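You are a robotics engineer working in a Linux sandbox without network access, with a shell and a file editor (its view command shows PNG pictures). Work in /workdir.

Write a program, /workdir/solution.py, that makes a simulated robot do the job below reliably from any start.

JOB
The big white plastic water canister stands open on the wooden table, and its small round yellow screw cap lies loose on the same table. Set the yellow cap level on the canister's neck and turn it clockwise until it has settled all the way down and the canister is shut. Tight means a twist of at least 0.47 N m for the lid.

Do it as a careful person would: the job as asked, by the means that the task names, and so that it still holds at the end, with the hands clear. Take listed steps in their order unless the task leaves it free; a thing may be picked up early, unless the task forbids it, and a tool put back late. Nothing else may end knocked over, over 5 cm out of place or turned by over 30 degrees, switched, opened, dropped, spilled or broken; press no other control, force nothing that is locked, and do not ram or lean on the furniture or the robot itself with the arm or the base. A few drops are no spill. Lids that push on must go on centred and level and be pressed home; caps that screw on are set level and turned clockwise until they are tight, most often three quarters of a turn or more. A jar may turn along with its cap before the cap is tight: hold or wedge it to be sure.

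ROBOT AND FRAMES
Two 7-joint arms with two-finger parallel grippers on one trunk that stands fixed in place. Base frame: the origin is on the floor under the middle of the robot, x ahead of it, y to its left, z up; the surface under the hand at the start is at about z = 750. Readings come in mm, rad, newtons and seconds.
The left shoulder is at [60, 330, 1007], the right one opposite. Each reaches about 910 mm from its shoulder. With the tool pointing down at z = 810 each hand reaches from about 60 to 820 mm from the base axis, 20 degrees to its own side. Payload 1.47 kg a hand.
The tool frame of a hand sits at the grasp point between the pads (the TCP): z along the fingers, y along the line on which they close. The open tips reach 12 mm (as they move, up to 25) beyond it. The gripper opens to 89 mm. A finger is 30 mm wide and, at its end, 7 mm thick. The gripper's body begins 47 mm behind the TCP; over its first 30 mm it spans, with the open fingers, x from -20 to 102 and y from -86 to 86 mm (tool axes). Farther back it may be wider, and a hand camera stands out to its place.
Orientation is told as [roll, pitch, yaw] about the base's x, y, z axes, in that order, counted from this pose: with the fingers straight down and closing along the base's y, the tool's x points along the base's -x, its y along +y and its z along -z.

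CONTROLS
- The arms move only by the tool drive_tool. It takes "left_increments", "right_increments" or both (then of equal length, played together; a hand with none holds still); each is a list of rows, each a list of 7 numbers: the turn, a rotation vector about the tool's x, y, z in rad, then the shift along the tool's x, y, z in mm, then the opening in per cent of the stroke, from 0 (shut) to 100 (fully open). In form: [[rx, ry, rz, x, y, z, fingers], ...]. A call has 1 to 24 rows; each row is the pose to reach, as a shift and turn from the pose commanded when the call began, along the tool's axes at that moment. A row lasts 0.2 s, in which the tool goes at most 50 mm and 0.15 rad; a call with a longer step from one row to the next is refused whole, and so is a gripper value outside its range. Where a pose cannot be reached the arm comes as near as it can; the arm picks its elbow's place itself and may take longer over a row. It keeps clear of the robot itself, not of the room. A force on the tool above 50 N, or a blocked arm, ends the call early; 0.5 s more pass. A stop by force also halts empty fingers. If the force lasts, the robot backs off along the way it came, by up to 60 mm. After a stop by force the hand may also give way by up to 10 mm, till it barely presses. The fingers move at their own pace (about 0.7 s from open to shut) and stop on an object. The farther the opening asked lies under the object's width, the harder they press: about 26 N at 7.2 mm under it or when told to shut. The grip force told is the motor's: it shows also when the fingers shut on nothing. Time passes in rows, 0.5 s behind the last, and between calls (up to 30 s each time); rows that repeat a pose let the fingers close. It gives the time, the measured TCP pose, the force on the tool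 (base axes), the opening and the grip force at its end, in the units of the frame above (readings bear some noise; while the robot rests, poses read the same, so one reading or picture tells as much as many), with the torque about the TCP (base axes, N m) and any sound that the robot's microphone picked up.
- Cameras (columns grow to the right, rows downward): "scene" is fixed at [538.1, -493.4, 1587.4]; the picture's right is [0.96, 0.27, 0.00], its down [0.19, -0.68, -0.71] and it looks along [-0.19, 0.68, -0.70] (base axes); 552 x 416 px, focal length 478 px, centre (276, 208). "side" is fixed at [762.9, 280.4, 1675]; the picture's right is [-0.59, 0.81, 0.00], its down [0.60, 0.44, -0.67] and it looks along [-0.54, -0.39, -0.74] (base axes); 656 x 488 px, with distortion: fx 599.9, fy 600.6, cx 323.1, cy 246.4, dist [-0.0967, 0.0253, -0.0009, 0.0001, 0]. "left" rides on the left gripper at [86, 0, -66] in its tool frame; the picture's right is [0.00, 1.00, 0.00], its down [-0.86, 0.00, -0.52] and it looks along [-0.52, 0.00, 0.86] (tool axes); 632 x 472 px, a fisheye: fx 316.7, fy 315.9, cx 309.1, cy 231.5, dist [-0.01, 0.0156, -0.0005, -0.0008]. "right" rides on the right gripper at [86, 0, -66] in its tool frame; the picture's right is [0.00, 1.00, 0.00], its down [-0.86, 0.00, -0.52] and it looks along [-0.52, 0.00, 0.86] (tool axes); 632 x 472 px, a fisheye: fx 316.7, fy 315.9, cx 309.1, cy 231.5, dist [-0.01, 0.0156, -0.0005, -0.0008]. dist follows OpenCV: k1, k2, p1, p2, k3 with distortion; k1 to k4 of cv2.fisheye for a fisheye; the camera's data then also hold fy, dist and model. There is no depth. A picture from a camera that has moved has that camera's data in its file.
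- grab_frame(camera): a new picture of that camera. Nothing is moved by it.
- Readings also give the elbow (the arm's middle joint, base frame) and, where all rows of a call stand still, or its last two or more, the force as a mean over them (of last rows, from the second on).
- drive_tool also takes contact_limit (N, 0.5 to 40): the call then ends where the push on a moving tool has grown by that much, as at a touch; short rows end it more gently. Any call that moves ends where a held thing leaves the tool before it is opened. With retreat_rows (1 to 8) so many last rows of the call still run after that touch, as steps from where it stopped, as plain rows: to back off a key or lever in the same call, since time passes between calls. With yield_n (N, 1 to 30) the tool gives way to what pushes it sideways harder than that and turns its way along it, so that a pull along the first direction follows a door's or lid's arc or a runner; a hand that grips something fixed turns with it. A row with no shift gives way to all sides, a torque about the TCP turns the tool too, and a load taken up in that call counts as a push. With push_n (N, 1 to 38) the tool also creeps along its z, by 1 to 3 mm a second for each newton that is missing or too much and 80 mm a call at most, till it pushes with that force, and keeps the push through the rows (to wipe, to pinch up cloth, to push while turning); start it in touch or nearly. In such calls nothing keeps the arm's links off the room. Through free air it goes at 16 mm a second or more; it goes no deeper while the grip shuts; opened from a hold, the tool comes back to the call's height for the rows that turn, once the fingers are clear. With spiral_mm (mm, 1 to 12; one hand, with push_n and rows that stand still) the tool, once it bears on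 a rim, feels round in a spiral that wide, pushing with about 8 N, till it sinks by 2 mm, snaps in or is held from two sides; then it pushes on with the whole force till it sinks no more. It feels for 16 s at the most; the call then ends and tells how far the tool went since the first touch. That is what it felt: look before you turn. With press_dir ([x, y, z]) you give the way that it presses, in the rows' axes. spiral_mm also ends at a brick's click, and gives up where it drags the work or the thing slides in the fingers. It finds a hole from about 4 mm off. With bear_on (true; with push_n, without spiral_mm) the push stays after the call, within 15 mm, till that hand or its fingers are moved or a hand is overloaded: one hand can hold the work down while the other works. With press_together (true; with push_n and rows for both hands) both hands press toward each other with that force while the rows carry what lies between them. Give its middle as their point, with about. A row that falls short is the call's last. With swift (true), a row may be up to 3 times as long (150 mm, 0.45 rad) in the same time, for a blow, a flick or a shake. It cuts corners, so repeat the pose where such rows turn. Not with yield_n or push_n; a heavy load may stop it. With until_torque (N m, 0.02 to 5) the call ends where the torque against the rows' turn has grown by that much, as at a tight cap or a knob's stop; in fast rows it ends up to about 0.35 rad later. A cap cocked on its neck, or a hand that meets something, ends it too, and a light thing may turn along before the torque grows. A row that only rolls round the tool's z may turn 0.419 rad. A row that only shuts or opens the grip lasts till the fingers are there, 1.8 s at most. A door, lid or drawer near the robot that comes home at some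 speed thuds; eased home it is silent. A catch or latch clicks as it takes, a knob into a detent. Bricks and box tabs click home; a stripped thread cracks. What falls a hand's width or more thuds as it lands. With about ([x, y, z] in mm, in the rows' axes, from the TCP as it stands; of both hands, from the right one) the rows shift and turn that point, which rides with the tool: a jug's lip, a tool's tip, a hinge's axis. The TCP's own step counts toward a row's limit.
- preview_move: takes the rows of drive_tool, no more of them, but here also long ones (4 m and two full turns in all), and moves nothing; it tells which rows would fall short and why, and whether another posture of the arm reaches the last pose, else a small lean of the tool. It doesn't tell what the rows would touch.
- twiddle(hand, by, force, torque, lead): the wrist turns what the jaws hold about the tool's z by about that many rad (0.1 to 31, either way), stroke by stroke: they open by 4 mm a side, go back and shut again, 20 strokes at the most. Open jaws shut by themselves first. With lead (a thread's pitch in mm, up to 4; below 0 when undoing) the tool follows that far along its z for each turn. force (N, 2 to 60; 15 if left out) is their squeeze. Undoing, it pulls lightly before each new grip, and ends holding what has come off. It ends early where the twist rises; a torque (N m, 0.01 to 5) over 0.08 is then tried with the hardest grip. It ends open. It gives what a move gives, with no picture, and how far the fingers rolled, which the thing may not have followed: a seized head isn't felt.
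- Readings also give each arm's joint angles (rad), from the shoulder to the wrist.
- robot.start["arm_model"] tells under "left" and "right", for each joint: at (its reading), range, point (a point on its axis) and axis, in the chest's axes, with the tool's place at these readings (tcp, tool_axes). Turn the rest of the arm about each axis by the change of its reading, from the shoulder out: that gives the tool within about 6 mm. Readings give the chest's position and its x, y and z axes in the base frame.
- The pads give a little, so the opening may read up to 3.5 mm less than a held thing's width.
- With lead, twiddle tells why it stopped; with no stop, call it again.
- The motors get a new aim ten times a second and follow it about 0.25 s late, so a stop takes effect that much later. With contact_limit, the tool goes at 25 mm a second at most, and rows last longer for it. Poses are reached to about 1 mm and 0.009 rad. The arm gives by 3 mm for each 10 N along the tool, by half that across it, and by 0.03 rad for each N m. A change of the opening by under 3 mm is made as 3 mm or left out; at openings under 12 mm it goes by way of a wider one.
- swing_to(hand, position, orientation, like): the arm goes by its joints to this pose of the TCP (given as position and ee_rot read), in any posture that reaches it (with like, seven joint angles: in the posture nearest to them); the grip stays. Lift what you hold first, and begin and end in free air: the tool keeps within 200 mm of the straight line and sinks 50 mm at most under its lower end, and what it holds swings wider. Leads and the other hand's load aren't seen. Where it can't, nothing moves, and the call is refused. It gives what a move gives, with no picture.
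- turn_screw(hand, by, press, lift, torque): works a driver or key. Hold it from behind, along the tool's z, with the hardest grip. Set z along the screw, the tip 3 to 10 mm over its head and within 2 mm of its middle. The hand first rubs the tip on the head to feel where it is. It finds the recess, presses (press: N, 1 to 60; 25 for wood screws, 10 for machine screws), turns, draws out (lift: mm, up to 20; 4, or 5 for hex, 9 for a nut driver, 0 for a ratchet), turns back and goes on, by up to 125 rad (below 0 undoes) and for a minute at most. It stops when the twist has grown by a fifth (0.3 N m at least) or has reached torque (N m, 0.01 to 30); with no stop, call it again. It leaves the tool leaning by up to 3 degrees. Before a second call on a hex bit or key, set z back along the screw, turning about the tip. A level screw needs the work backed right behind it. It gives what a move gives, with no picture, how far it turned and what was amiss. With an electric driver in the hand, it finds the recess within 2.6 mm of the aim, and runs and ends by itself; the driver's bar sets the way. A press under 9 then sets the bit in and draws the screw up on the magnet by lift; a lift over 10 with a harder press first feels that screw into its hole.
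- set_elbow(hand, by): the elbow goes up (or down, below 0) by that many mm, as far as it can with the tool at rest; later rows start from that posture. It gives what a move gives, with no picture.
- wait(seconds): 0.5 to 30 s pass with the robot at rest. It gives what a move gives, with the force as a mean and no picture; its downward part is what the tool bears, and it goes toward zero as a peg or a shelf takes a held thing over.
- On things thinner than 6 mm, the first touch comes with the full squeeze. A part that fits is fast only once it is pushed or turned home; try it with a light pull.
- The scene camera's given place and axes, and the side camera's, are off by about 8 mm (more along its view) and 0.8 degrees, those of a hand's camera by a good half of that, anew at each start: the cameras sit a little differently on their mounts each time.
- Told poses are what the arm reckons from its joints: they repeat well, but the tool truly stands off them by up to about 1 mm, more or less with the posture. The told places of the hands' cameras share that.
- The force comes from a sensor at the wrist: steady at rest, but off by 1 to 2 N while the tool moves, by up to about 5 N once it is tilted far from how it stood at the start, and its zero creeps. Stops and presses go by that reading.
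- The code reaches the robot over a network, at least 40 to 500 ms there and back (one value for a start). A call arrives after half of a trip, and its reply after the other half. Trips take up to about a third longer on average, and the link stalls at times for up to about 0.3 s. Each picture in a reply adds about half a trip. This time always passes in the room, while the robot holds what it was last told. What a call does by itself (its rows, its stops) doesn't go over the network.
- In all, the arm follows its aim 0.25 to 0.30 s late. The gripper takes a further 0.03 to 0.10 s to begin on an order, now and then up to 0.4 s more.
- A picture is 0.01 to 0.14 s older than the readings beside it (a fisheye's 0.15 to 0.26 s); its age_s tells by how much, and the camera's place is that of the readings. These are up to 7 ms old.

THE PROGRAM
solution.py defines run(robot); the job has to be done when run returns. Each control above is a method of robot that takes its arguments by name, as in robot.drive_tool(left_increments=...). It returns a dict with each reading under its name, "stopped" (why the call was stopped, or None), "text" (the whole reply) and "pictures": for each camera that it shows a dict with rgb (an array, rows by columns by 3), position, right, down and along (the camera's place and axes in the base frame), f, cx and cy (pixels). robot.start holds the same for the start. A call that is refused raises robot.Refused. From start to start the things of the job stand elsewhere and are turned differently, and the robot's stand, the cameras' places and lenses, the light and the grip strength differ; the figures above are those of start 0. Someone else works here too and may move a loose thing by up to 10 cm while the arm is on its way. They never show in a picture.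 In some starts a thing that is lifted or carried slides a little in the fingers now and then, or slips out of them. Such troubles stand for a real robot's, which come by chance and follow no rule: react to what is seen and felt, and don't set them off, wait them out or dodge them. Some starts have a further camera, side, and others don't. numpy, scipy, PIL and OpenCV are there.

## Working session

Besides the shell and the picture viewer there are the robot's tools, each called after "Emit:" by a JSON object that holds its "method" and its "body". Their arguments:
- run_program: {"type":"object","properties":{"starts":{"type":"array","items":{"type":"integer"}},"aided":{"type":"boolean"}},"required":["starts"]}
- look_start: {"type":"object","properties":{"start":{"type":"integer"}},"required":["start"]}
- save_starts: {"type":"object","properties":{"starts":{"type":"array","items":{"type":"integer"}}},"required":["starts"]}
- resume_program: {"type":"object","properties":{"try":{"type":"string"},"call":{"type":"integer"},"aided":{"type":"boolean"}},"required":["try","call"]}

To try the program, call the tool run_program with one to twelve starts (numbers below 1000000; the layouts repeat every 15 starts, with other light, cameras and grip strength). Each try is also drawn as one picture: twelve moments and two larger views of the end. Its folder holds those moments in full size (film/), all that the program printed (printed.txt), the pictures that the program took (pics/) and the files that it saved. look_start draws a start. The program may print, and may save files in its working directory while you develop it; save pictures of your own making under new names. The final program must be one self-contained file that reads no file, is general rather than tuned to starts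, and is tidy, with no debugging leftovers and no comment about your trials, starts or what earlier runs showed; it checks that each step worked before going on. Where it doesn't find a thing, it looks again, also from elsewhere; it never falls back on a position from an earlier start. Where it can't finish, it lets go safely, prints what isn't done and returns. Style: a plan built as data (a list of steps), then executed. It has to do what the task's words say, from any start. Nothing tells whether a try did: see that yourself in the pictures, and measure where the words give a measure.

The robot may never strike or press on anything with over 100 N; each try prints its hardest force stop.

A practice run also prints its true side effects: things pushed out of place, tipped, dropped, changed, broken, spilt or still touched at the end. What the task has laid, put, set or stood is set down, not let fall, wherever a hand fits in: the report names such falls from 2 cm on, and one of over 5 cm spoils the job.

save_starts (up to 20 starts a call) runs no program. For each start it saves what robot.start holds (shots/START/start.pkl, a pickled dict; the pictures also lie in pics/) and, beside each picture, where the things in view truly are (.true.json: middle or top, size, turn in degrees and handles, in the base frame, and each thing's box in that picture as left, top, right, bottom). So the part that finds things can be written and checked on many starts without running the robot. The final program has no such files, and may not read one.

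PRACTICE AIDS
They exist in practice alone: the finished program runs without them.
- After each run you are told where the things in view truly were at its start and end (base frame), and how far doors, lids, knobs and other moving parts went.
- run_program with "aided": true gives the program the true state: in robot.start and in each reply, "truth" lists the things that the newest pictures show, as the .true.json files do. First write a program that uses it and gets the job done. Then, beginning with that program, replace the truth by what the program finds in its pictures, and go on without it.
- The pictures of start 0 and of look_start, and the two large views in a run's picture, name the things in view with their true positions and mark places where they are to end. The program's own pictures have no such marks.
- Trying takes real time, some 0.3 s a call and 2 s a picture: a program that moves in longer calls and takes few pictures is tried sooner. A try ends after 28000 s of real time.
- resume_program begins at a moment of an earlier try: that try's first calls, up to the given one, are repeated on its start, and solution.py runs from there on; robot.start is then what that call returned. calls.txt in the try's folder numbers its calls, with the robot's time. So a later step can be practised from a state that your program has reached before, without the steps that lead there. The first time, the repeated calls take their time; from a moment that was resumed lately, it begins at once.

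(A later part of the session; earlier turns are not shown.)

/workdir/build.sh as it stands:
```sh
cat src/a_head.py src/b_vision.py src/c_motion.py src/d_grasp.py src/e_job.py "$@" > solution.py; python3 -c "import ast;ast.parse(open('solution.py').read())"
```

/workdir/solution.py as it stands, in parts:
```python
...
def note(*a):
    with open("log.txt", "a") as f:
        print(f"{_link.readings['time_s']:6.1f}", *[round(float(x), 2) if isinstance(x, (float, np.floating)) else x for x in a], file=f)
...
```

```bash
cd /workdir && cat src/e_job.py
```

```text
# ---------------------------------------------------------------- the job

AIMED_TWIST = 0.60               # 0.47 is tight; the rest is a margin for the sensor's error
SURE_TWIST = 0.52                # enough, where the fingers slip before the aim is reached
SNUG_TWIST = 0.2
HOLD_DOWN = 8.0                  # the push that keeps the canister from turning along
SEAT_DEPTH = 16.0                # how far the cap slips over the neck before the thread takes it
LEAST_TURN = 3.0                 # a cap that binds sooner is not running on its thread

# (roll, lean, distance from the mouth) of the views that measure the mouth and the camera's mount.
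FAR_VIEW = (0.0, -0.4, 130.0)
MOUTH_VIEWS = ((-1.2, -0.3, 130.0), (-1.6, 0.0, 60.0), (0.0, 0.0, 60.0), (1.6, 0.0, 60.0))
# (ahead, to the hand's own side) of the places from which it searches the table.
LOOKOUTS = ((430.0, 120.0), (430.0, -80.0), (620.0, 150.0), (480.0, 330.0))


class Stage(IntEnum):
    """How far the cap has got."""
    LOST, FOUND, HELD, SEATED, SNUG, TIGHT, DONE = range(7)


class Job:
    """The steps of the job and what they have found out so far. One hand works while the other keeps clear."""

    def __init__(self, robot):
        self.link = Link(robot)
        self.hand, self.other = Hand(self.link, "right"), Hand(self.link, "left")
        self.views = [View(robot.start["pictures"][side]) for side in ("right", "left")]
        self.looks = 0
        self.table_z = TABLE_Z
        self.mouth = self.first_sighting = None
        self.stage = Stage.LOST
        self.cap = self.room = None
        self.grasp = None            # as planned at the place where the cap lies
        self.hold = None             # as the cap now sits in the fingers
        self.tipped_axis = None      # where the closed end pointed when the cap was last set down
        self.turned = 0.0

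    @property
    def travel_z(self):
        return self.table_z + TRAVEL_HEIGHT

    @property
    def on_rim(self):
        """Where the cap's middle is when its lower edge is level with the top of the neck."""
        return np.r_[self.mouth[:2], self.table_z + CAN_HEIGHT + CAP_HEIGHT / 2]

    @property
    def grips_cap(self):
        return abs(self.hand.opening - 2 * CAP_RADIUS) < 4.5 and self.hand.gap == 0

    @property
    def cap_is_ready(self):
        """Whether the cap can go straight from where it lies to the neck."""
        return self.stage == Stage.FOUND and self.cap.axis[2] > 0.5 and self.reaches_mouth(self.hand)

    def reaches_mouth(self, hand):
        return hand.reaches(np.r_[self.mouth[:2], self.travel_z], TOOL_DOWN)

    # ---- moving

    def rise(self):
        here = self.hand.position
        if here[2] < self.travel_z - 3:
            self.hand.go(self.hand.within_reach(np.r_[here[:2], self.travel_z], self.hand.axes), within=8.0)

    def park(self, hand):
        place = SHOULDERS[hand.side] * [1, 1.1, 1] + [250.0, 0.0, 240.0]
        if np.linalg.norm(hand.position - place) > 20:
            hand.go(place, np.clip(hand.roll, -ROLL_LIMIT, ROLL_LIMIT), 0.0, within=10.0)

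    def change_hands(self):
        """The other hand takes over, and measures everything anew with its own camera."""
        self.hand, self.other = self.other, self.hand
        self.hand.mount = self.mouth = None
        self.stage, self.views = Stage.LOST, []

    def travel(self, middle, grasp):
        """Go over everything to above a grasp of the cap at a place."""
        position, axes = grasp_pose(self.hand, middle, grasp)
        self.rise()
        self.hand.go(self.hand.within_reach(np.r_[position[:2], self.travel_z], axes), grasp.roll, grasp.lean, within=1.5)

    def bring(self, middle, grasp, within=1.5):
        """Go to a grasp of the cap at a place; a touch on the way is a trouble."""
        position, _ = grasp_pose(self.hand, middle, grasp)
        self.hand.go(position, grasp.roll, grasp.lean, within=within, contact_limit=6.0)

    def lower(self, middle, grasp):
        """Lower the held cap slowly toward a place, until it touches something."""
        position, _ = grasp_pose(self.hand, middle, grasp)
        self.hand.move(position, grasp.roll, grasp.lean, pace=2.0, contact_limit=4.0)

    def shut_on_cap(self):
        self.hand.fingers(0.0)
        note("   shut", self.hand.opening, self.link.readings[self.hand.side + "_finger_force"])
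        if not self.grips_cap:
            raise Trouble(f"the fingers shut to {self.hand.opening:.0f} mm, which is not the cap's width")

    def set_down(self, middle, grasp):
        """Carry the held cap to a place, lower it until it rests, and let go."""
        self.travel(middle, grasp)
        self.hand.move(grasp_pose(self.hand, middle + UP * 20, grasp)[0], contact_limit=6.0)
        self.lower(middle - UP * 20, grasp)
        self.hand.fingers(GRASP_GAP)
        self.rise()

    # ---- looking

    def view_mouth(self, roll, lean, distance):
        axes = tool_axes(self.hand.heading_at(self.mouth, roll), lean)
        self.rise()
        self.hand.go(self.hand.within_reach(self.mouth - axes[:, 2] * distance, axes), roll, lean)
        return self.hand.look()

    def view_from_above(self, place, height=430.0):
        hand, lean = self.hand, -0.3
        axes = tool_axes(hand.heading_at(np.r_[place[:2], 0.0], 0.0), lean)
        self.rise()
        hand.go(hand.within_reach(np.r_[place[:2], self.table_z + height] - axes @ CAMERA_IN_TOOL, axes), 0.0, lean)
        return hand.look()

    def survey(self):
        """Views of the table: those at hand if there are any, else new ones from the next lookout."""
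        if not self.views:
            ahead, aside = LOOKOUTS[self.looks % len(LOOKOUTS)]
            lookout = np.array([ahead, aside * np.sign(SHOULDERS[self.hand.side][1])])
            self.views = [self.view_from_above(lookout, 540.0), self.other.look()]
            self.looks += 1
        return self.views

    def spot_cap(self):
        """The cap on the table and the room around it, as seen from straight above."""
        for guess in find_caps(self.survey(), self.table_z)[:3]:
            for _ in range(3):
                view = self.view_from_above(guess)
                cap = lying_cap(view, guess, 160.0, self.table_z)
                note("overhead", guess, cap and (cap.middle, cap.axis))
                if cap is None:
                    break
                if apart(cap.middle, guess) < 30:
                    return cap, Room(view, cap.middle, self.mouth, self.table_z)
                guess = cap.middle
        raise Trouble("the cap is not in sight")

    def refine_cap(self, reach):
        """Correct the lying cap's place by a close look; returns that view and the cap as fitted in it."""
        view = self.hand.look()
        cap = free_cap(view, *self.cap)
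        note("cap seen", cap and (cap.middle, cap.axis))
        if cap is None or apart(cap.middle, self.cap.middle) > reach:
            raise Trouble("the cap is no longer where it was seen")
        self.cap.middle[:2] = cap.middle[:2]
        return view, cap

    def refine_hold(self, view):
        """Correct the hold for a cap that has slid or tipped in the fingers; returns where its middle is."""
        hand = self.hand
        if not self.grips_cap:
            raise Trouble("the cap has left the fingers")
        cap = free_cap(view, hand.position + hand.axes @ self.hold.offset)
        if cap is None:
            raise Trouble("the cap is not seen between the fingers")
        tilt = np.cross(UP, cap.axis) @ hand.axes[:, 1]
        lean = np.clip(hand.lean + tilt, -0.4, LEAN_RANGE[1]) if abs(tilt) > 0.05 else self.hold.lean
        self.hold = Grasp(self.hold.roll, lean, hand.axes.T @ (cap.middle - hand.position))
        note("in hand", self.hold.offset, np.degrees(tilt), hand.opening)
        note("   depth", self.on_rim - cap.middle)
        return cap.middle

    def check_cap_on_neck(self):
        """Make sure by eye that the cap sits level and low on the neck."""
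        cap = free_cap(self.hand.look(), self.cap.middle)
        note("on neck", cap and (cap.middle - self.cap.middle, cap.axis, self.on_rim[2] - cap.middle[2]))
        if cap is None or np.linalg.norm(cap.middle - self.cap.middle) > 8.0 or cap.axis[2] < np.cos(0.15):
            raise Trouble("the cap is not seen level on the neck")

    # ---- handling the cap

    def approach_cap(self):
        """Hover over the planned grasp and look closely."""
        self.hand.gap = GRASP_GAP
        self.travel(self.cap.middle, self.grasp)
        if self.hand.position[2] > self.cap.middle[2] + 100:
            self.bring(self.cap.middle + UP * 60, self.grasp)
        return self.refine_cap(20.0)

    def take_cap(self):
        """From the hover, go down around the cap and shut the fingers on it."""
        self.stage = Stage.LOST
        self.bring(self.cap.middle, self.grasp)
        self.refine_cap(8.0)
        if apart(self.cap.middle, self.hand.position + self.hand.axes @ self.grasp.offset) > 1.5:
            self.bring(self.cap.middle, self.grasp)
        self.shut_on_cap()

    def regrip(self, roll):
        """Take the cap on the neck anew, upright and centred; returns the twist read with the fingers still open."""
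        hand, grasp = self.hand, flat_grasp(roll)
        hand.fingers(REGRIP_GAP)
        hand.go(grasp_pose(hand, self.cap.middle + UP * 10, grasp)[0], roll, 0.0)
        self.check_cap_on_neck()
        self.bring(self.cap.middle, grasp, within=0.5)
        idle_twist = hand.twist
        self.shut_on_cap()
        return idle_twist

    # ---- the steps of the plan

    def find_canister(self):
        self.park(self.other)
        for guess in find_canisters(self.survey())[:2]:
            self.mouth = np.r_[guess[:2], self.table_z + MOUTH_HEIGHT]
            view = self.view_mouth(*FAR_VIEW)
            found = find_mouth(view, self.mouth, 110.0)
            note("far view", guess, found and found[0])
            self.mouth = found and found[0]
            if found:
                self.first_sighting = view, found[1]
                return
        raise Trouble("the canister's open mouth is not in sight")

    def calibrate_camera(self):
        sightings = [self.first_sighting]
        for pose in MOUTH_VIEWS:
            view = self.view_mouth(*pose)
            found = find_mouth(view, self.mouth, 30.0)
            if found:
                sightings.append((view, found[1]))
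        fit = calibrate(sightings, self.mouth)
        if fit is None:
            self.mouth = None
            raise Trouble("the views of the mouth disagree")
        self.mouth, self.hand.mount = fit
        self.table_z = self.mouth[2] - MOUTH_HEIGHT
        note("mouth", self.mouth, "mount", self.hand.mount, len(sightings))
        self.views += [view for view, _ in sightings]

    def locate_cap(self):
        """Find the cap, on the neck if it has fallen there, and end hovering over it."""
        on_neck = free_cap(self.survey()[0], self.on_rim - UP * SEAT_DEPTH / 2)
        note("fallen on neck", on_neck)
        if on_neck:
            self.cap, self.grasp = on_neck, flat_grasp(FIRST_ROLL)
            self.approach_cap()
        else:
            self.cap, self.room = self.spot_cap()
            self.grasp = choose_grasp(self.hand, self.cap, self.room)
            note("grasp", self.grasp and tuple(self.grasp))
            if self.grasp is None:
                if choose_grasp(self.other, self.cap, self.room):
                    self.change_hands()
                raise Trouble("the cap is out of this hand's reach")
            closed = closed_end(*self.approach_cap())
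            if self.tipped_axis is not None and abs(self.cap.axis @ self.tipped_axis * (1 - self.cap.axis[2])) > 0.7:
                closed = self.tipped_axis
            self.cap = self.cap._replace(axis=self.cap.axis * np.sign(self.cap.axis @ closed))
            note("axis", self.cap.axis, closed)
        self.stage, self.views, self.looks = Stage.FOUND, [], 0

    def lay_cap_ready(self):
        """Tip the cap toward upright and set it down where there is room for a hand that reaches the mouth."""
        hand = self.hand
        next_hand = hand if self.cap.axis[2] < 0.5 or self.reaches_mouth(hand) else self.other
        tipping = choose_tipping(hand, self.cap, self.room)
        spot = choose_spot(hand, next_hand, self.cap.middle, self.room)
        note("tipping", tipping, spot)
        self.stage = Stage.LOST
        if tipping is None or spot is None:
            raise Trouble("there is no room for that")
        (self.grasp, lean, tilt), (place, roll) = tipping, spot
        self.approach_cap()
        self.take_cap()
        hinge = tool_axes(hand.heading_at(place, roll), 0.0)[:, 1]
        self.tipped_axis = Rotation.from_rotvec(hinge * tilt).apply(UP)
        height = CAP_RADIUS * abs(np.sin(tilt)) + CAP_HEIGHT / 2 * abs(np.cos(tilt))
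        self.set_down(np.r_[place[:2], self.table_z + height], Grasp(roll, lean, self.grasp.offset))
        if next_hand is not hand:
            self.change_hands()

    def pick_cap(self):
        self.take_cap()
        self.hold, self.stage = self.grasp._replace(roll=FIRST_ROLL), Stage.HELD
        self.rise()

    def seat_cap(self):
        hand = self.hand
        if not self.reaches_mouth(hand):
            self.stage = Stage.LOST
            raise Trouble("the canister is out of this hand's reach")
        self.travel(self.mouth, self.hold)
        view = hand.look()
        self.refine_hold(view)
        found = find_mouth(view, self.mouth, 8.0)
        note("hover mouth", found and (found[0] - self.mouth, len(found[1])))
        self.mouth = found and found[0]
        if found is None:
            raise Trouble("the mouth is no longer where it was seen")
        self.bring(self.on_rim + UP * 5, self.hold, within=0.5)
        self.lower(self.on_rim - UP * (SEAT_DEPTH + 8), self.hold)
        depth = self.on_rim[2] - self.refine_hold(hand.look())[2]
        if depth < SEAT_DEPTH - 5:
            hand.drive([np.zeros(6)] * 3, push_n=5.0, spiral_mm=4.0, press_dir=list(hand.axes.T @ -UP))
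            depth = self.on_rim[2] - self.refine_hold(hand.look())[2]
        if abs(depth - SEAT_DEPTH) > 5:
            raise Trouble("the cap did not slip over the neck")
        self.cap, self.turned = CapSighting(self.on_rim - UP * depth, UP), 0.0
        self.stage = Stage.SEATED

    def run_down(self):
        """Turn the cap clockwise until it is snug; turn it back if it binds too early."""
        hand = self.hand
        for _ in range(2):
            self.regrip(FIRST_ROLL)
            for _ in range(2):
                roll, z = hand.roll, hand.position[2]
                stopped = hand.drive([[0, 0, 0.1 * row, 0, 0, 0] for row in range(1, 25)],
                                     push_n=4.0, until_torque=SNUG_TWIST)
                self.turned += wrap(roll - hand.roll)
                self.cap.middle[2] += hand.position[2] - z
                note("stroke", self.turned, hand.position - self.cap.middle, hand.twist)
                if stopped and self.turned < LEAST_TURN:
                    hand.move(hand.position, ROLL_LIMIT)
                    self.turned = 0.0
                    raise Trouble("the cap binds too early")
                if stopped:
                    self.stage = Stage.SNUG
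                    return
        raise Trouble("the cap turns without getting tight")

    def tighten(self):
        """Turn on in small steps, pressing the canister down, until the twist has twice been felt high enough."""
        hand = self.hand
        idle_twist = self.regrip(np.clip(hand.roll, -1.5, FIRST_ROLL))
        twists = [0.0]
        for _ in range(9):
            hand.drive([[0, 0, 0.02 * row, 0, 0, 0] for row in (1, 2)], push_n=HOLD_DOWN, bear_on=True)
            twists = sorted(twists + [hand.twist - idle_twist])
            if twists[-2] > AIMED_TWIST:
                break
        note("twists", np.array(twists))
        if twists[-1] < SNUG_TWIST:
            self.stage = Stage.SEATED
        if twists[-2] < SURE_TWIST:
            raise Trouble(f"the twist reached only {twists[-2]:.2f} N m")
        self.stage = Stage.TIGHT

    def withdraw(self):
        self.hand.fingers(REGRIP_GAP)
        self.travel(self.cap.middle, flat_grasp(np.clip(self.hand.roll, -ROLL_LIMIT, ROLL_LIMIT)))
        self.check_cap_on_neck()
        self.park(self.hand)
        self.stage = Stage.DONE

    # ---- when a step has failed

    def regroup(self):
        """Forget the old views, put the cap back or let go of it unless it is still to be carried, and rise."""
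        self.views = []
        if self.stage == Stage.HELD and not self.grips_cap:
            self.stage = Stage.LOST
        if self.stage < Stage.HELD and self.grips_cap:
            self.set_down(self.cap.middle, self.grasp)
        elif self.stage != Stage.HELD:
            self.hand.fingers(max(GRASP_GAP, self.hand.opening))
        self.rise()

    def give_up(self):
        """Leave the cap at rest and take the hand away."""
        if self.stage == Stage.HELD:
            self.stage = Stage.LOST
        self.regroup()
        self.park(self.hand)


Step = namedtuple("Step", "aim action reached tries")
PLAN = [
    Step("find the canister", Job.find_canister, lambda job: job.mouth is not None, 8),
    Step("measure its mouth", Job.calibrate_camera, lambda job: job.hand.mount is not None, 5),
    Step("find the cap", Job.locate_cap, lambda job: job.stage >= Stage.FOUND, 12),
    Step("lay the cap ready", Job.lay_cap_ready, lambda job: job.stage >= Stage.HELD or job.cap_is_ready, 7),
    Step("pick the cap up", Job.pick_cap, lambda job: job.stage >= Stage.HELD, 6),
    Step("set the cap on the neck", Job.seat_cap, lambda job: job.stage >= Stage.SEATED, 7),
    Step("screw the cap down", Job.run_down, lambda job: job.stage >= Stage.SNUG, 3),
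    Step("tighten the cap", Job.tighten, lambda job: job.stage >= Stage.TIGHT, 2),
    Step("check it and take the hand away", Job.withdraw, lambda job: job.stage >= Stage.DONE, 2),
]


def attempt(aim, action, job):
    """Do one action; tells whether it worked, and prints why if not."""
    try:
        action(job)
    except Trouble as trouble:
        print(f"Could not {aim}: {trouble}.")
        return False
    return True


def run(robot):
    """Do the first step of the plan whose aim is not reached, until none is left or one has used up its tries."""
    job = Job(robot)
    tried = Counter()
    while todo := [step for step in PLAN if not step.reached(job)]:
        step = todo[0]
        if tried[step.aim] == step.tries:
            attempt("leave things at rest", Job.give_up, job)
            print("Not done: " + ", ".join(step.aim for step in todo) + ".")
            return
        tried[step.aim] += 1
        if not attempt(step.aim, step.action, job):
            attempt("get the hand clear", Job.regroup, job)
    print("The cap is on the canister and tight.")
```

```bash
cd /workdir && cat src/b_vision.py; cat my/dbg.py; cat my/p10.py
```

```text
# ---------------------------------------------------------------- pictures

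def camera_axes(picture):
    return np.column_stack([picture[name] for name in ("right", "down", "along")]).astype(float)


class View:
    """One picture with its camera model and its colour masks."""

    def __init__(self, picture, mount=None):
        self.told_position = np.array(picture["position"], float)
        self.told_axes = camera_axes(picture)
        self.focal = np.array([picture["f"], picture.get("fy", picture["f"])], float)
        self.centre = np.array([picture["cx"], picture["cy"]], float)
        self.dist = np.array(picture.get("dist", np.zeros(5)), float)
        self.fisheye = picture.get("model") == "fisheye"
        self.calibrated = mount is not None
        self.set_mount(mount if self.calibrated else np.zeros(6))
        self._classify(np.asarray(picture["rgb"]))

    def set_mount(self, mount):
        """Correct the told camera by a shift and a turn in its own axes."""
        self.position = self.told_position + self.told_axes @ mount[:3]
        self.axes = self.told_axes @ Rotation.from_rotvec(mount[3:]).as_matrix()

    def _classify(self, rgb):
        """Balance the colours on the table's wood, then tell wood, white and cap yellow apart."""
        rgb = cv2.GaussianBlur(rgb.astype(np.float32), (0, 0), 0.8)
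        hue, sat, val = cv2.split(cv2.cvtColor(rgb, cv2.COLOR_RGB2HSV))
        brown = (hue > 8) & (hue < 30) & (sat > 0.36) & (val > 25)
        wood = np.median(rgb[brown], axis=0) if brown.mean() > 0.02 else 120.0 * WOOD_TINT
        balanced = (rgb * WOOD_TINT / wood).astype(np.float32)
        hue, sat, val = cv2.split(cv2.cvtColor(balanced, cv2.COLOR_RGB2HSV))
        self.light = rgb.mean(axis=2) + 10.0
        self.yellowness = balanced[..., 1] - balanced[..., 2]
        self.wood = (hue > 5) & (hue < 32) & (sat > 0.22) & (val > 0.15) & (val < 1.9)
        self.white = (sat < 0.2) & (val > 0.8)
        plain = (hue < 54) & (sat > 0.33) & (self.yellowness > 0.2)
        glaring = (hue < 68) & (sat > 0.2) & (sat < 0.74) & (rgb[..., 0] > 240)
        self.yellow = ndimage.binary_opening((hue > 33) & (plain | glaring), np.ones((4, 4)))

    def _bend(self, r):
        """The lens's radial factor at an angle (fisheye) or a tangent (other lenses) r."""
        terms = self.dist[:4] if self.fisheye else self.dist[[0, 1, 4]]
        return 1.0 + sum(k * r ** (2 * i + 2) for i, k in enumerate(terms))

    def project(self, points):
        local = (np.asarray(points, float) - self.position) @ self.axes
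        side = np.maximum(np.linalg.norm(local[..., :2], axis=-1), 1e-9)
        angle = np.arctan2(side, local[..., 2])
        r = np.minimum(angle, 1.6) if self.fisheye else np.tan(np.minimum(angle, 1.0))
        return local[..., :2] * (r * self._bend(r) / side)[..., None] * self.focal + self.centre

    def rays(self, pixels):
        flat = (np.asarray(pixels, float) - self.centre) / self.focal
        bent = np.maximum(np.linalg.norm(flat, axis=-1, keepdims=True), 1e-9)
        r = bent
        for _ in range(6):
            r = bent / self._bend(r)
        angle = r if self.fisheye else np.arctan(r)
        return np.concatenate([flat / bent * np.sin(angle), np.cos(angle)], axis=-1) @ self.axes.T

    def on_level(self, pixels, z):
        rays = self.rays(pixels)
        return self.position + rays * (z - self.position[2]) / np.minimum(rays[..., 2:], -1e-3)

    def sample(self, layer, points):
        """The values of a mask or layer where these points show."""
        return read_pixels(layer, self.project(points))


def read_pixels(layer, pixels):
    return ndimage.map_coordinates(layer.astype(np.float32), [pixels[..., 1], pixels[..., 0]], order=1)


# ---------------------------------------------------------------- the canister

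RIM_WAYS = circle(72)


def find_canisters(views):
    """Rough places where the mouth may be, best first: over a tall white body with wood around it."""
    (x0, x1), (y0, y1) = WORK_AREA
    spots = level_grid(np.arange(x0, x1, 10.0), np.arange(y0, y1, 10.0), TABLE_Z)
    body = np.vstack([circle(8) * 0.9 * CAN_INNER_RADIUS + UP * z for z in (10, 70, 130, 190)])
    around = circle(24) * (CAN_OUTER_RADIUS + 10)
    white = np.mean([view.sample(view.white, spots[:, :, None] + body) for view in views], axis=(0, 3))
    wood = np.max([view.sample(view.wood, spots[:, :, None] + around) for view in views], axis=0)
    score = ndimage.gaussian_filter(white * np.minimum(wood.mean(axis=2) / 0.6, 1.0), 1.5)
    peaks = (score == ndimage.maximum_filter(score, 15)) & (score > 0.65)
    return list(spots[peaks][np.argsort(-score[peaks])] + UP * MOUTH_HEIGHT)


def find_mouth(view, guess, reach):
    """The dark round mouth within `reach` of a guess, as (middle, pixels on its rim), or None.

    From aslant the search goes mostly by the half of the rim nearer to the camera, which turns from dark to light;
    the far half borders on the lit inner wall. The radius is left a little free until the camera is calibrated.
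    """
    half = int(reach + 1.15 * MOUTH_RADIUS + 3)
    plane = level_grid(np.arange(-half, half + 1), np.arange(-half, half + 1), 0) + guess
    light = np.log(view.sample(view.light, plane) + 1.0)
    toward_camera = (view.position - guess) / np.linalg.norm(view.position - guess)
    trust = np.clip(1.0 + 3.0 * RIM_WAYS @ toward_camera, 0.25, 1.0)

    def seen_at(offset):
        shift = np.array([[1.0, 0.0, -offset[1]], [0.0, 1.0, -offset[0]]])
        return cv2.warpAffine(light, shift, light.shape, borderMode=cv2.BORDER_REPLICATE)

    radii = MOUTH_RADIUS * (np.ones(1) if view.calibrated else np.arange(0.9, 1.13, 0.04))
    score = np.zeros((len(radii), *light.shape))
    for layer, radius in zip(score, radii):
        for way, weight in zip(RIM_WAYS, trust):
            layer += weight * np.clip(seen_at(way * (radius + 1.0)) - seen_at(way * (radius - 1.0)), 0.0, 0.2)
    score[:, apart(plane, guess) > reach] = 0
    layer, row, column = np.unravel_index(score.argmax(), score.shape)

    ring = np.r_[plane[row, column, :2], radii[layer]]
    for _ in range(2):
        edge, sharp, in_sight = rim_points(view, np.r_[ring[:2], guess[2]], ring[2])
        if sharp.sum() < 16:
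            return None
        ring = least_squares(lambda x: np.r_[(trust * (apart(edge, x) - x[2]))[sharp], 0.5 * (x[2] - radii[layer])],
                             ring, loss="cauchy", f_scale=0.25).x
    on_rim = sharp & (np.abs(apart(edge, ring) - ring[2]) < 0.5)
    if on_rim.sum() < 20 or trust[on_rim].sum() < 0.6 * trust[in_sight].sum():
        return None
    return np.r_[ring[:2], guess[2]], view.project(edge[on_rim])


def rim_points(view, middle, radius):
    """For each spoke of a ring: where the picture turns from dark to light, whether it does so sharply there,
    and whether the cap leaves that spot in sight."""
    spokes = middle + RIM_WAYS[:, None] * (radius + np.arange(-1.5, 1.55, 0.1))[:, None]
    out = RIM_WAYS[:, None] * 0.6
    inner, outer = view.sample(view.light, spokes - out), view.sample(view.light, spokes + out)
    rise = (outer - inner) / (inner.mean(axis=1, keepdims=True) + 1.0)
    peak = rise.argmax(axis=1)
    in_sight = (view.sample(view.yellow, spokes + 3 * out) + view.sample(view.yellow, spokes - 3 * out)).max(axis=1) < 0.1
    sharp = in_sight & (rise.max(axis=1) > 0.03) & (peak > 0) & (peak < spokes.shape[1] - 1)
    return spokes[np.arange(len(spokes)), peak], sharp, in_sight


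def calibrate(sightings, guess):
    """Fit the mouth's place and the camera's mount error to (view, rim pixels) from several poses.

    A view that disagrees with the rest is left out. Returns (place, mount error), or None if too few agree.
    """
    start = np.r_[guess[:2], TABLE_Z + MOUTH_HEIGHT, np.zeros(6)]
    doubt = np.array([1e3, 1e3, 3.0, 4.0, 4.0, 7.0, 0.008, 0.008, 0.008])

    def misfits(x, chosen):
        for view, _ in chosen:
            view.set_mount(x[3:])
        return [apart(view.on_level(rim, x[2]), x[:3]) - MOUTH_RADIUS for view, rim in chosen]

    def solve(chosen):
        fit = least_squares(lambda x: np.concatenate([*misfits(x, chosen), (x - start) / doubt]), start, x_scale=doubt)
        return max(np.sqrt(np.mean(misfit ** 2)) for misfit in misfits(fit.x, chosen)), fit.x

    for count in range(len(sightings), 3, -1):
        worst, x = min(map(solve, combinations(sightings, count)), key=lambda result: result[0])
        if worst < 0.7:
            misfits(x, sightings)
            return x[:3], x[3:]
    return None


# ---------------------------------------------------------------- the cap

CapSighting = namedtuple("CapSighting", "middle axis")      # the axis points from the open end to the closed one
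CAP_EDGES = np.vstack([circle(60) * (CAP_RADIUS - inset) + UP * (z - CAP_HEIGHT / 2)
                       for inset, z in ((0.0, 0.0), (0.0, CAP_HEIGHT - 1.2), (0.8, CAP_HEIGHT))])
OUTWARD = circle(48)[:, :2]
FIT_RANGE = 25.0                 # how far a fitted number (mm or degrees) may get from its first guess


def yellow_patches(view, z):
    """Yellow patches that would be about the cap's size with their middle at height z: (place, outline)."""
    outlines, _ = cv2.findContours(view.yellow.astype(np.uint8), cv2.RETR_EXTERNAL, cv2.CHAIN_APPROX_NONE)
    patches = []
    for outline in outlines:
        hull = cv2.convexHull(outline)
        moments = cv2.moments(hull)
        if moments["m00"] < 60:
            continue
        place = view.on_level(np.array([moments["m10"], moments["m01"]]) / moments["m00"], z)
        width = 2 * np.sqrt(moments["m00"] / np.pi) * np.linalg.norm(place - view.position) / view.focal[0]
        if 1.1 * CAP_RADIUS < width < 2.9 * CAP_RADIUS:
            patches.append((place, hull[:, 0].astype(float)))
    return patches


def find_caps(views, table_z):
    """Rough places where the cap may lie, best first: yellow patches of its size with wood around them."""
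    (x0, x1), (y0, y1) = WORK_AREA
    found = []
    for view in views:
        for place, _ in yellow_patches(view, table_z + CAP_HEIGHT / 2):
            if x0 < place[0] < x1 and y0 < place[1] < y1:
                wood = view.sample(view.wood, place + circle(24) * (CAP_RADIUS + 20)).mean()
                seen_by_all = np.mean([other.sample(other.yellow, place + circle(8) * 12) for other in views])
                found.append((wood + seen_by_all, place))
    return [place for score, place in sorted(found, key=lambda entry: -entry[0]) if score > 0.5]


def fit_cap(view, pose, start, outline):
    """Fit the cap's shape to the edge of the yellow. `pose` turns the free numbers into (middle, axis).

    The fit begins both at `start` and at what best fills a patch's `outline`. Returns (CapSighting, the share of
    its edge that the picture bears out).
    """
    def extremes(x):
        middle, axis = pose(x)
        pixels = view.project(middle + turn_up_to(axis).apply(CAP_EDGES))
        return pixels[(pixels @ OUTWARD.T).argmax(axis=0)]

    def solve(x, reach, use):
        return least_squares(lambda x: ((extremes(x) * OUTWARD).sum(axis=1) - reach)[use], x,
                             bounds=(start - FIT_RANGE, start + FIT_RANGE), loss="soft_l1", f_scale=0.5)

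    def follow_edge(x):
        for span in (6.0, 3.0):
            spokes = extremes(x)[:, None] + OUTWARD[:, None] * np.arange(-span, span + 0.1, 0.2)[:, None]
            fall = (read_pixels(view.yellowness, spokes - OUTWARD[:, None])
                    - read_pixels(view.yellowness, spokes + OUTWARD[:, None]))
            clear = fall.max(axis=1) > 0.07
            if clear.sum() < len(OUTWARD) / 2:
                return CapSighting(*pose(x)), 0.0
            edge = spokes[np.arange(len(OUTWARD)), fall.argmax(axis=1)]
            fit = solve(x, (edge * OUTWARD).sum(axis=1), clear)
            x = fit.x
        cap = CapSighting(*pose(x))
        slack = 0.8 + 0.6 * view.focal[0] / np.linalg.norm(cap.middle - view.position)
        return cap, np.sum(np.exp(-0.5 * (fit.fun / slack) ** 2)) / len(OUTWARD)

    filled = solve(start, (outline @ OUTWARD.T).max(axis=0) + 0.5, slice(None)).x
    return max(follow_edge(start), follow_edge(filled), key=lambda result: result[1])


def best_cap(view, guess, reach, model):
    """The best fit among the yellow patches within `reach` of a guess, or None if none has the cap's shape.

    `model` gives fit_cap's `pose` and `start` for a patch's place and outline.
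    """
    fits = [fit_cap(view, *model(place, outline), outline) for place, outline in yellow_patches(view, guess[2])
            if apart(place, guess) < reach + CAP_RADIUS]
    fits = [(cap, share) for cap, share in fits if share > 0.5 and apart(cap.middle, guess) < reach]
    return max(fits, key=lambda fit: fit[1])[0] if fits else None


def lying_cap(view, guess, reach, table_z):
    """The cap on the table, flat or on its side, seen from above within `reach` of a guess, or None."""
    def model(place, outline):
        ways = circle(180)
        widths = np.ptp(view.on_level(outline, place[2]) @ ways.T, axis=0)
        flat = widths.min() > 0.72 * widths.max()
        height, axis = (CAP_HEIGHT / 2, UP) if flat else (CAP_RADIUS, ways[widths.argmin()])
        return lambda xy: (np.r_[xy, table_z + height], axis), place[:2]

    return best_cap(view, guess, reach, model)


def free_cap(view, middle, axis=UP):
    """The cap near a guess of its middle and axis, free to shift and to tip, or None."""
    frame = turn_up_to(axis)

    def pose(x):
        return x[:3], (frame * Rotation.from_rotvec([*x[3:], 0.0], degrees=True)).apply(UP)

    return best_cap(view, middle, FIT_RANGE, lambda *_: (pose, np.r_[middle, 0.0, 0.0]))


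def closed_end(view, cap):
    """The way to the cap's closed end; the open end shows as a light rim around a darker wall."""
    facing = cap.axis * np.sign(cap.axis @ (view.position - cap.middle))
    spokes = turn_up_to(facing).apply(circle(24))[:, None] * (CAP_RADIUS - np.arange(0.0, 9.1, 0.5))[:, None]
    light = view.sample(view.light, cap.middle + facing * CAP_HEIGHT / 2 + spokes)
    rim, wall = light[:, :6].max(axis=1), light[:, 6:].min(axis=1)
    return -facing if np.median(wall / rim) < 0.8 else facing


# ---- development only
np.set_printoptions(precision=2, suppress=True, linewidth=250)
_link = None
def note(*a):
    with open("log.txt", "a") as f:
        print(f"{_link.readings['time_s']:6.1f}", *[round(float(x), 2) if isinstance(x, (float, np.floating)) else x for x in a], file=f)
_init = Link.__init__
def _new_init(self, robot):
    global _link
    _init(self, robot); _link = self
Link.__init__ = _new_init
_call = Link.call
def _new_call(self, control, **arguments):
    r = _call(self, control, **arguments)
    if r: note("     stop:", r[:150])
    for line in self.readings["text"].splitlines():
        if "sound" in line or "heard" in line or "first touch" in line: note("     ", line[:150])
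    return r
Link.call = _new_call
_print = print
def print(*a, **k):
    _print(*a, **k)
    if "file" not in k: note("PRINT", *a)


# dev: first lay the cap in a bad way, then run the real plan
_run = run
MESS = None
class Messed(Exception): pass
def fresh(robot):
    class R:
        Refused = robot.Refused
        start = dict(_link.readings, pictures={s: robot.grab_frame(camera=s)["pictures"][s] for s in ("right", "left")})
        def __getattr__(self, n): return getattr(robot, n)
    return R()
def run(robot):
    global closed_end
    kind = MESS or ("side", "down")[int(robot.start["left_position"][0] * 10) % 2]
    true_end, real, count = closed_end, PLAN[3], []
    closed_end = lambda *a: -true_end(*a)
    def mess(job):
        real.action(job); count.append(1)
        if len(count) == (1 if kind == "side" else 2):
            job.park(job.hand); raise Messed
    PLAN[3] = real._replace(action=mess)
    try: _run(robot)
    except Messed: pass
    closed_end, PLAN[3] = true_end, real
    note("PRINT messed", kind)
    _run(fresh(robot))
```

```bash
cd /workdir && cat > final.sh <<'EOF'
cat src/a_head.py src/b_vision.py src/c_motion.py src/d_grasp.py src/e_job.py | grep -v '^ *note(' > solution.py; python3 -c "import ast;ast.parse(open('solution.py').read())"; python3 -m pyflakes solution.py 2>/dev/null; wc -l solution.py
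EOF
cp -r src src_v3; sh final.sh; cat my/anom.py; cat my/summ.sh
```

```text
1021 solution.py
import sys,glob,re,numpy as np
for d in sorted(glob.glob(f'/workdir/runs/{sys.argv[1]}_start*'),key=lambda s:int(s.split('start')[1])):
    out=[];last=None;t0=0
    for l in open(d+'/log.txt'):
        n=[float(x) for x in re.findall(r'-?\d+\.\d*',l.replace('float64',''))]
        if 'overhead' in l:
            if len(n)<7: out.append('overhead None')
            elif abs((n[4]-460+25)%50-25)>5 or abs((n[5]+170+25)%50-25)>5: out.append(f'cap@{n[4]:.0f},{n[5]:.0f}')
        elif 'PRINT' in l and 'tight.' not in l: out.append(f'{n[0]:.0f}s '+re.sub(r'the right hand was stopped: |stopped in | \(right hand\)|; the commanded.*','',l.split('PRINT')[1].strip())[:110])
        elif 'heard' in l: out.append(l.split()[-1])
        elif 'in hand' in l:
            s=f'hand({n[1]:.0f},{n[3]:.0f},{n[4]:.0f}deg)'
            if (abs(n[3]-17)>3 or abs(n[1])>4 or abs(n[4])>4) and (last is None or abs(n[3]-last)>2): out.append(s); last=n[3]
        elif 'first touch' in l: out.append(f'spiral{n[1:]} {n[0]-t0:.0f}s')
        elif "depth" in l: t0=n[0]
        elif 'twists' in l: out.append(f'tw {n[-2]}/{n[-1]}x{len(n)-2}')
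        elif 'stroke' in l: turned=n[1]
        elif ' mouth [' in l and not l.strip().endswith('5'): out.append('views'+l.strip()[-1])
        elif 'far view' in l and 'None' in l: out.append('far None')
        elif "tipping" in l: out.append("tip"+str([round(x,2) for x in n[1:3]+n[6:10]+n[11:]]) if len(n)>10 else l.strip())
        elif " axis [" in l and n[3]<1: out.append("axis"+str(n[1:4]))
        elif "fallen" in l and "None" not in l: out.append("on neck")
    print(d.split('start')[1],'; '.join(out))
for d in $(ls -d runs/$1_start* | sort -t t -k3 -n); do echo "== $d"; grep -hE "${2:-held|in hand|seated|twists|PRINT|sound|heard|left the|slid}" $d/log.txt | sed 's/array//g;s/  */ /g' | cut -c1-150; done
```

Emit:
{"method": "run_program", "body": {"starts": [130]}}

```text
start 130: the program ran to its end; ended at 104 s after 52 calls; force stops 0; side effects: none; picture: runs/033_start130/film.png
truly, at the start (base frame, mm): deionised water jug middle [464.0, 33.0, 884.0], turned 76.0 degrees
truly, at the end (base frame, mm): deionised water jug middle [464.0, 33.0, 884.0], turned 76.0 degrees; lid middle [464.0, 33.0, 1011.0], turned 133.0 degrees
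The cap is on the canister and tight.
```

```bash
cd /workdir && sh build.sh my/dbg.py
```

```text
(no output)
```

Emit:
{"method": "run_program", "body": {"starts": [131,132,133,134,135,136,137,138,139,140,141,142]}}

```text
start 131: the program ran to its end; ended at 102 s after 56 calls; force stops 0; side effects: none; picture: runs/034_start131/film.png
truly, at the start (base frame, mm): deionised water jug middle [506.0, 68.0, 884.0], turned -91.0 degrees
truly, at the end (base frame, mm): deionised water jug middle [506.0, 68.0, 884.0], turned -92.0 degrees; lid middle [506.0, 68.0, 1011.0], turned 72.0 degrees
The cap is on the canister and tight.

start 132: the program ran to its end; ended at 104 s after 58 calls; force stops 0; side effects: none; picture: runs/034_start132/film.png
truly, at the start (base frame, mm): deionised water jug middle [455.0, 36.0, 884.0], turned -37.0 degrees
truly, at the end (base frame, mm): deionised water jug middle [455.0, 36.0, 884.0], turned -37.0 degrees; lid middle [455.0, 36.0, 1011.0], turned 83.0 degrees
The cap is on the canister and tight.

start 133: the program ran to its end; ended at 106 s after 52 calls; force stops 0; side effects: none; picture: runs/034_start133/film.png
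truly, at the start (base frame, mm): deionised water jug middle [474.0, 42.0, 884.0], turned 95.0 degrees
truly, at the end (base frame, mm): deionised water jug middle [474.0, 42.0, 884.0], turned 94.0 degrees; lid middle [474.0, 42.0, 1011.0], turned -104.0 degrees
The cap is on the canister and tight.

start 134: the program ran to its end; ended at 338 s after 131 calls; force stops 0; side effects: none; picture: runs/034_start134/film.png
truly, at the start (base frame, mm): deionised water jug middle [497.0, 108.0, 884.0], turned -58.0 degrees
truly, at the end (base frame, mm): deionised water jug middle [497.0, 108.0, 884.0], turned -58.0 degrees; lid middle [497.0, 108.0, 1011.0], turned 39.0 degrees
Could not pick the cap up: the right hand was stopped: stopped in row 11 (right hand): the held thing left the tool; the commanded pose is now the measured one.
The cap is on the canister and tight.

start 135: the program ran to its end; ended at 105 s after 57 calls; force stops 0; side effects: none; picture: runs/034_start135/film.png
truly, at the start (base frame, mm): deionised water jug middle [493.0, 84.0, 884.0], turned 61.0 degrees
truly, at the end (base frame, mm): deionised water jug middle [493.0, 84.0, 884.0], turned 61.0 degrees; lid middle [493.0, 84.0, 1011.0], turned 123.0 degrees
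The cap is on the canister and tight.

start 136: the program ran to its end; ended at 113 s after 53 calls; force stops 0; side effects: none; picture: runs/034_start136/film.png
truly, at the start (base frame, mm): deionised water jug middle [498.0, 49.0, 884.0], turned -94.0 degrees
truly, at the end (base frame, mm): deionised water jug middle [498.0, 49.0, 884.0], turned -95.0 degrees; lid middle [498.0, 49.0, 1011.0], turned 73.0 degrees
The cap is on the canister and tight.

start 137: the program ran to its end; ended at 101 s after 52 calls; force stops 0; side effects: none; picture: runs/034_start137/film.png
truly, at the start (base frame, mm): deionised water jug middle [514.0, 57.0, 884.0], turned -106.0 degrees
truly, at the end (base frame, mm): deionised water jug middle [514.0, 57.0, 884.0], turned -106.0 degrees; lid middle [514.0, 57.0, 1011.0], turned 98.0 degrees
The cap is on the canister and tight.

start 138: the program ran to its end; ended at 156 s after 67 calls; force stops 0; side effects: none; picture: runs/034_start138/film.png
truly, at the start (base frame, mm): deionised water jug middle [496.0, 87.0, 884.0], turned 34.0 degrees
truly, at the end (base frame, mm): deionised water jug middle [496.0, 88.0, 884.0], turned 33.0 degrees; lid middle [496.0, 88.0, 1011.0], turned 146.0 degrees
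Could not pick the cap up: the right hand was stopped: stopped in row 11 (right hand): the held thing left the tool; the commanded pose is now the measured one.
The cap is on the canister and tight.

start 139: the program ran to its end; ended at 111 s after 54 calls; force stops 0; side effects: none; picture: runs/034_start139/film.png
truly, at the start (base frame, mm): deionised water jug middle [510.0, 83.0, 884.0], turned 16.0 degrees
truly, at the end (base frame, mm): deionised water jug middle [510.0, 83.0, 884.0], turned 16.0 degrees; lid middle [510.0, 83.0, 1011.0], turned 97.0 degrees
The cap is on the canister and tight.

start 140: the program ran to its end; ended at 118 s after 57 calls; force stops 0; side effects: none; picture: runs/034_start140/film.png
truly, at the start (base frame, mm): deionised water jug middle [456.0, 142.0, 884.0], turned -180.0 degrees; lid middle [460.0, 30.0, 761.0], turned -90.0 degrees
truly, at the end (base frame, mm): deionised water jug middle [456.0, 143.0, 884.0], turned 180.0 degrees; lid middle [456.0, 143.0, 1011.0], turned -92.0 degrees; small spray bottle trigger middle [475.0, -515.0, 930.0], turned to -0.0 degrees (shut 0.0, open 20.0)
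truly, parts that move: small spray bottle trigger turns from 0 (shut) to 20 (open) degrees: -0 at the start, -0 to -0 on the way, -0 at the end
The cap is on the canister and tight.

start 141: the program ran to its end; ended at 105 s after 54 calls; force stops 0; side effects: none; picture: runs/034_start141/film.png
truly, at the start (base frame, mm): deionised water jug middle [462.0, 130.0, 884.0], turned -92.0 degrees
truly, at the end (base frame, mm): deionised water jug middle [462.0, 130.0, 884.0], turned -92.0 degrees; lid middle [462.0, 130.0, 1011.0], turned 68.0 degrees; small spray bottle trigger middle [475.0, -615.0, 930.0], turned to -0.0 degrees (shut 0.0, open 20.0)
truly, parts that move: small spray bottle trigger turns from 0 (shut) to 20 (open) degrees: -0 at the start, -0 to -0 on the way, -0 at the end
The cap is on the canister and tight.

start 142: the program ran to its end; ended at 106 s after 56 calls; force stops 0; side effects: none; picture: runs/034_start142/film.png
truly, at the start (base frame, mm): deionised water jug middle [512.0, 95.0, 884.0], turned 143.0 degrees
truly, at the end (base frame, mm): deionised water jug middle [512.0, 95.0, 884.0], turned 143.0 degrees; lid middle [512.0, 95.0, 1011.0], turned 65.0 degrees
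The cap is on the canister and tight.
```

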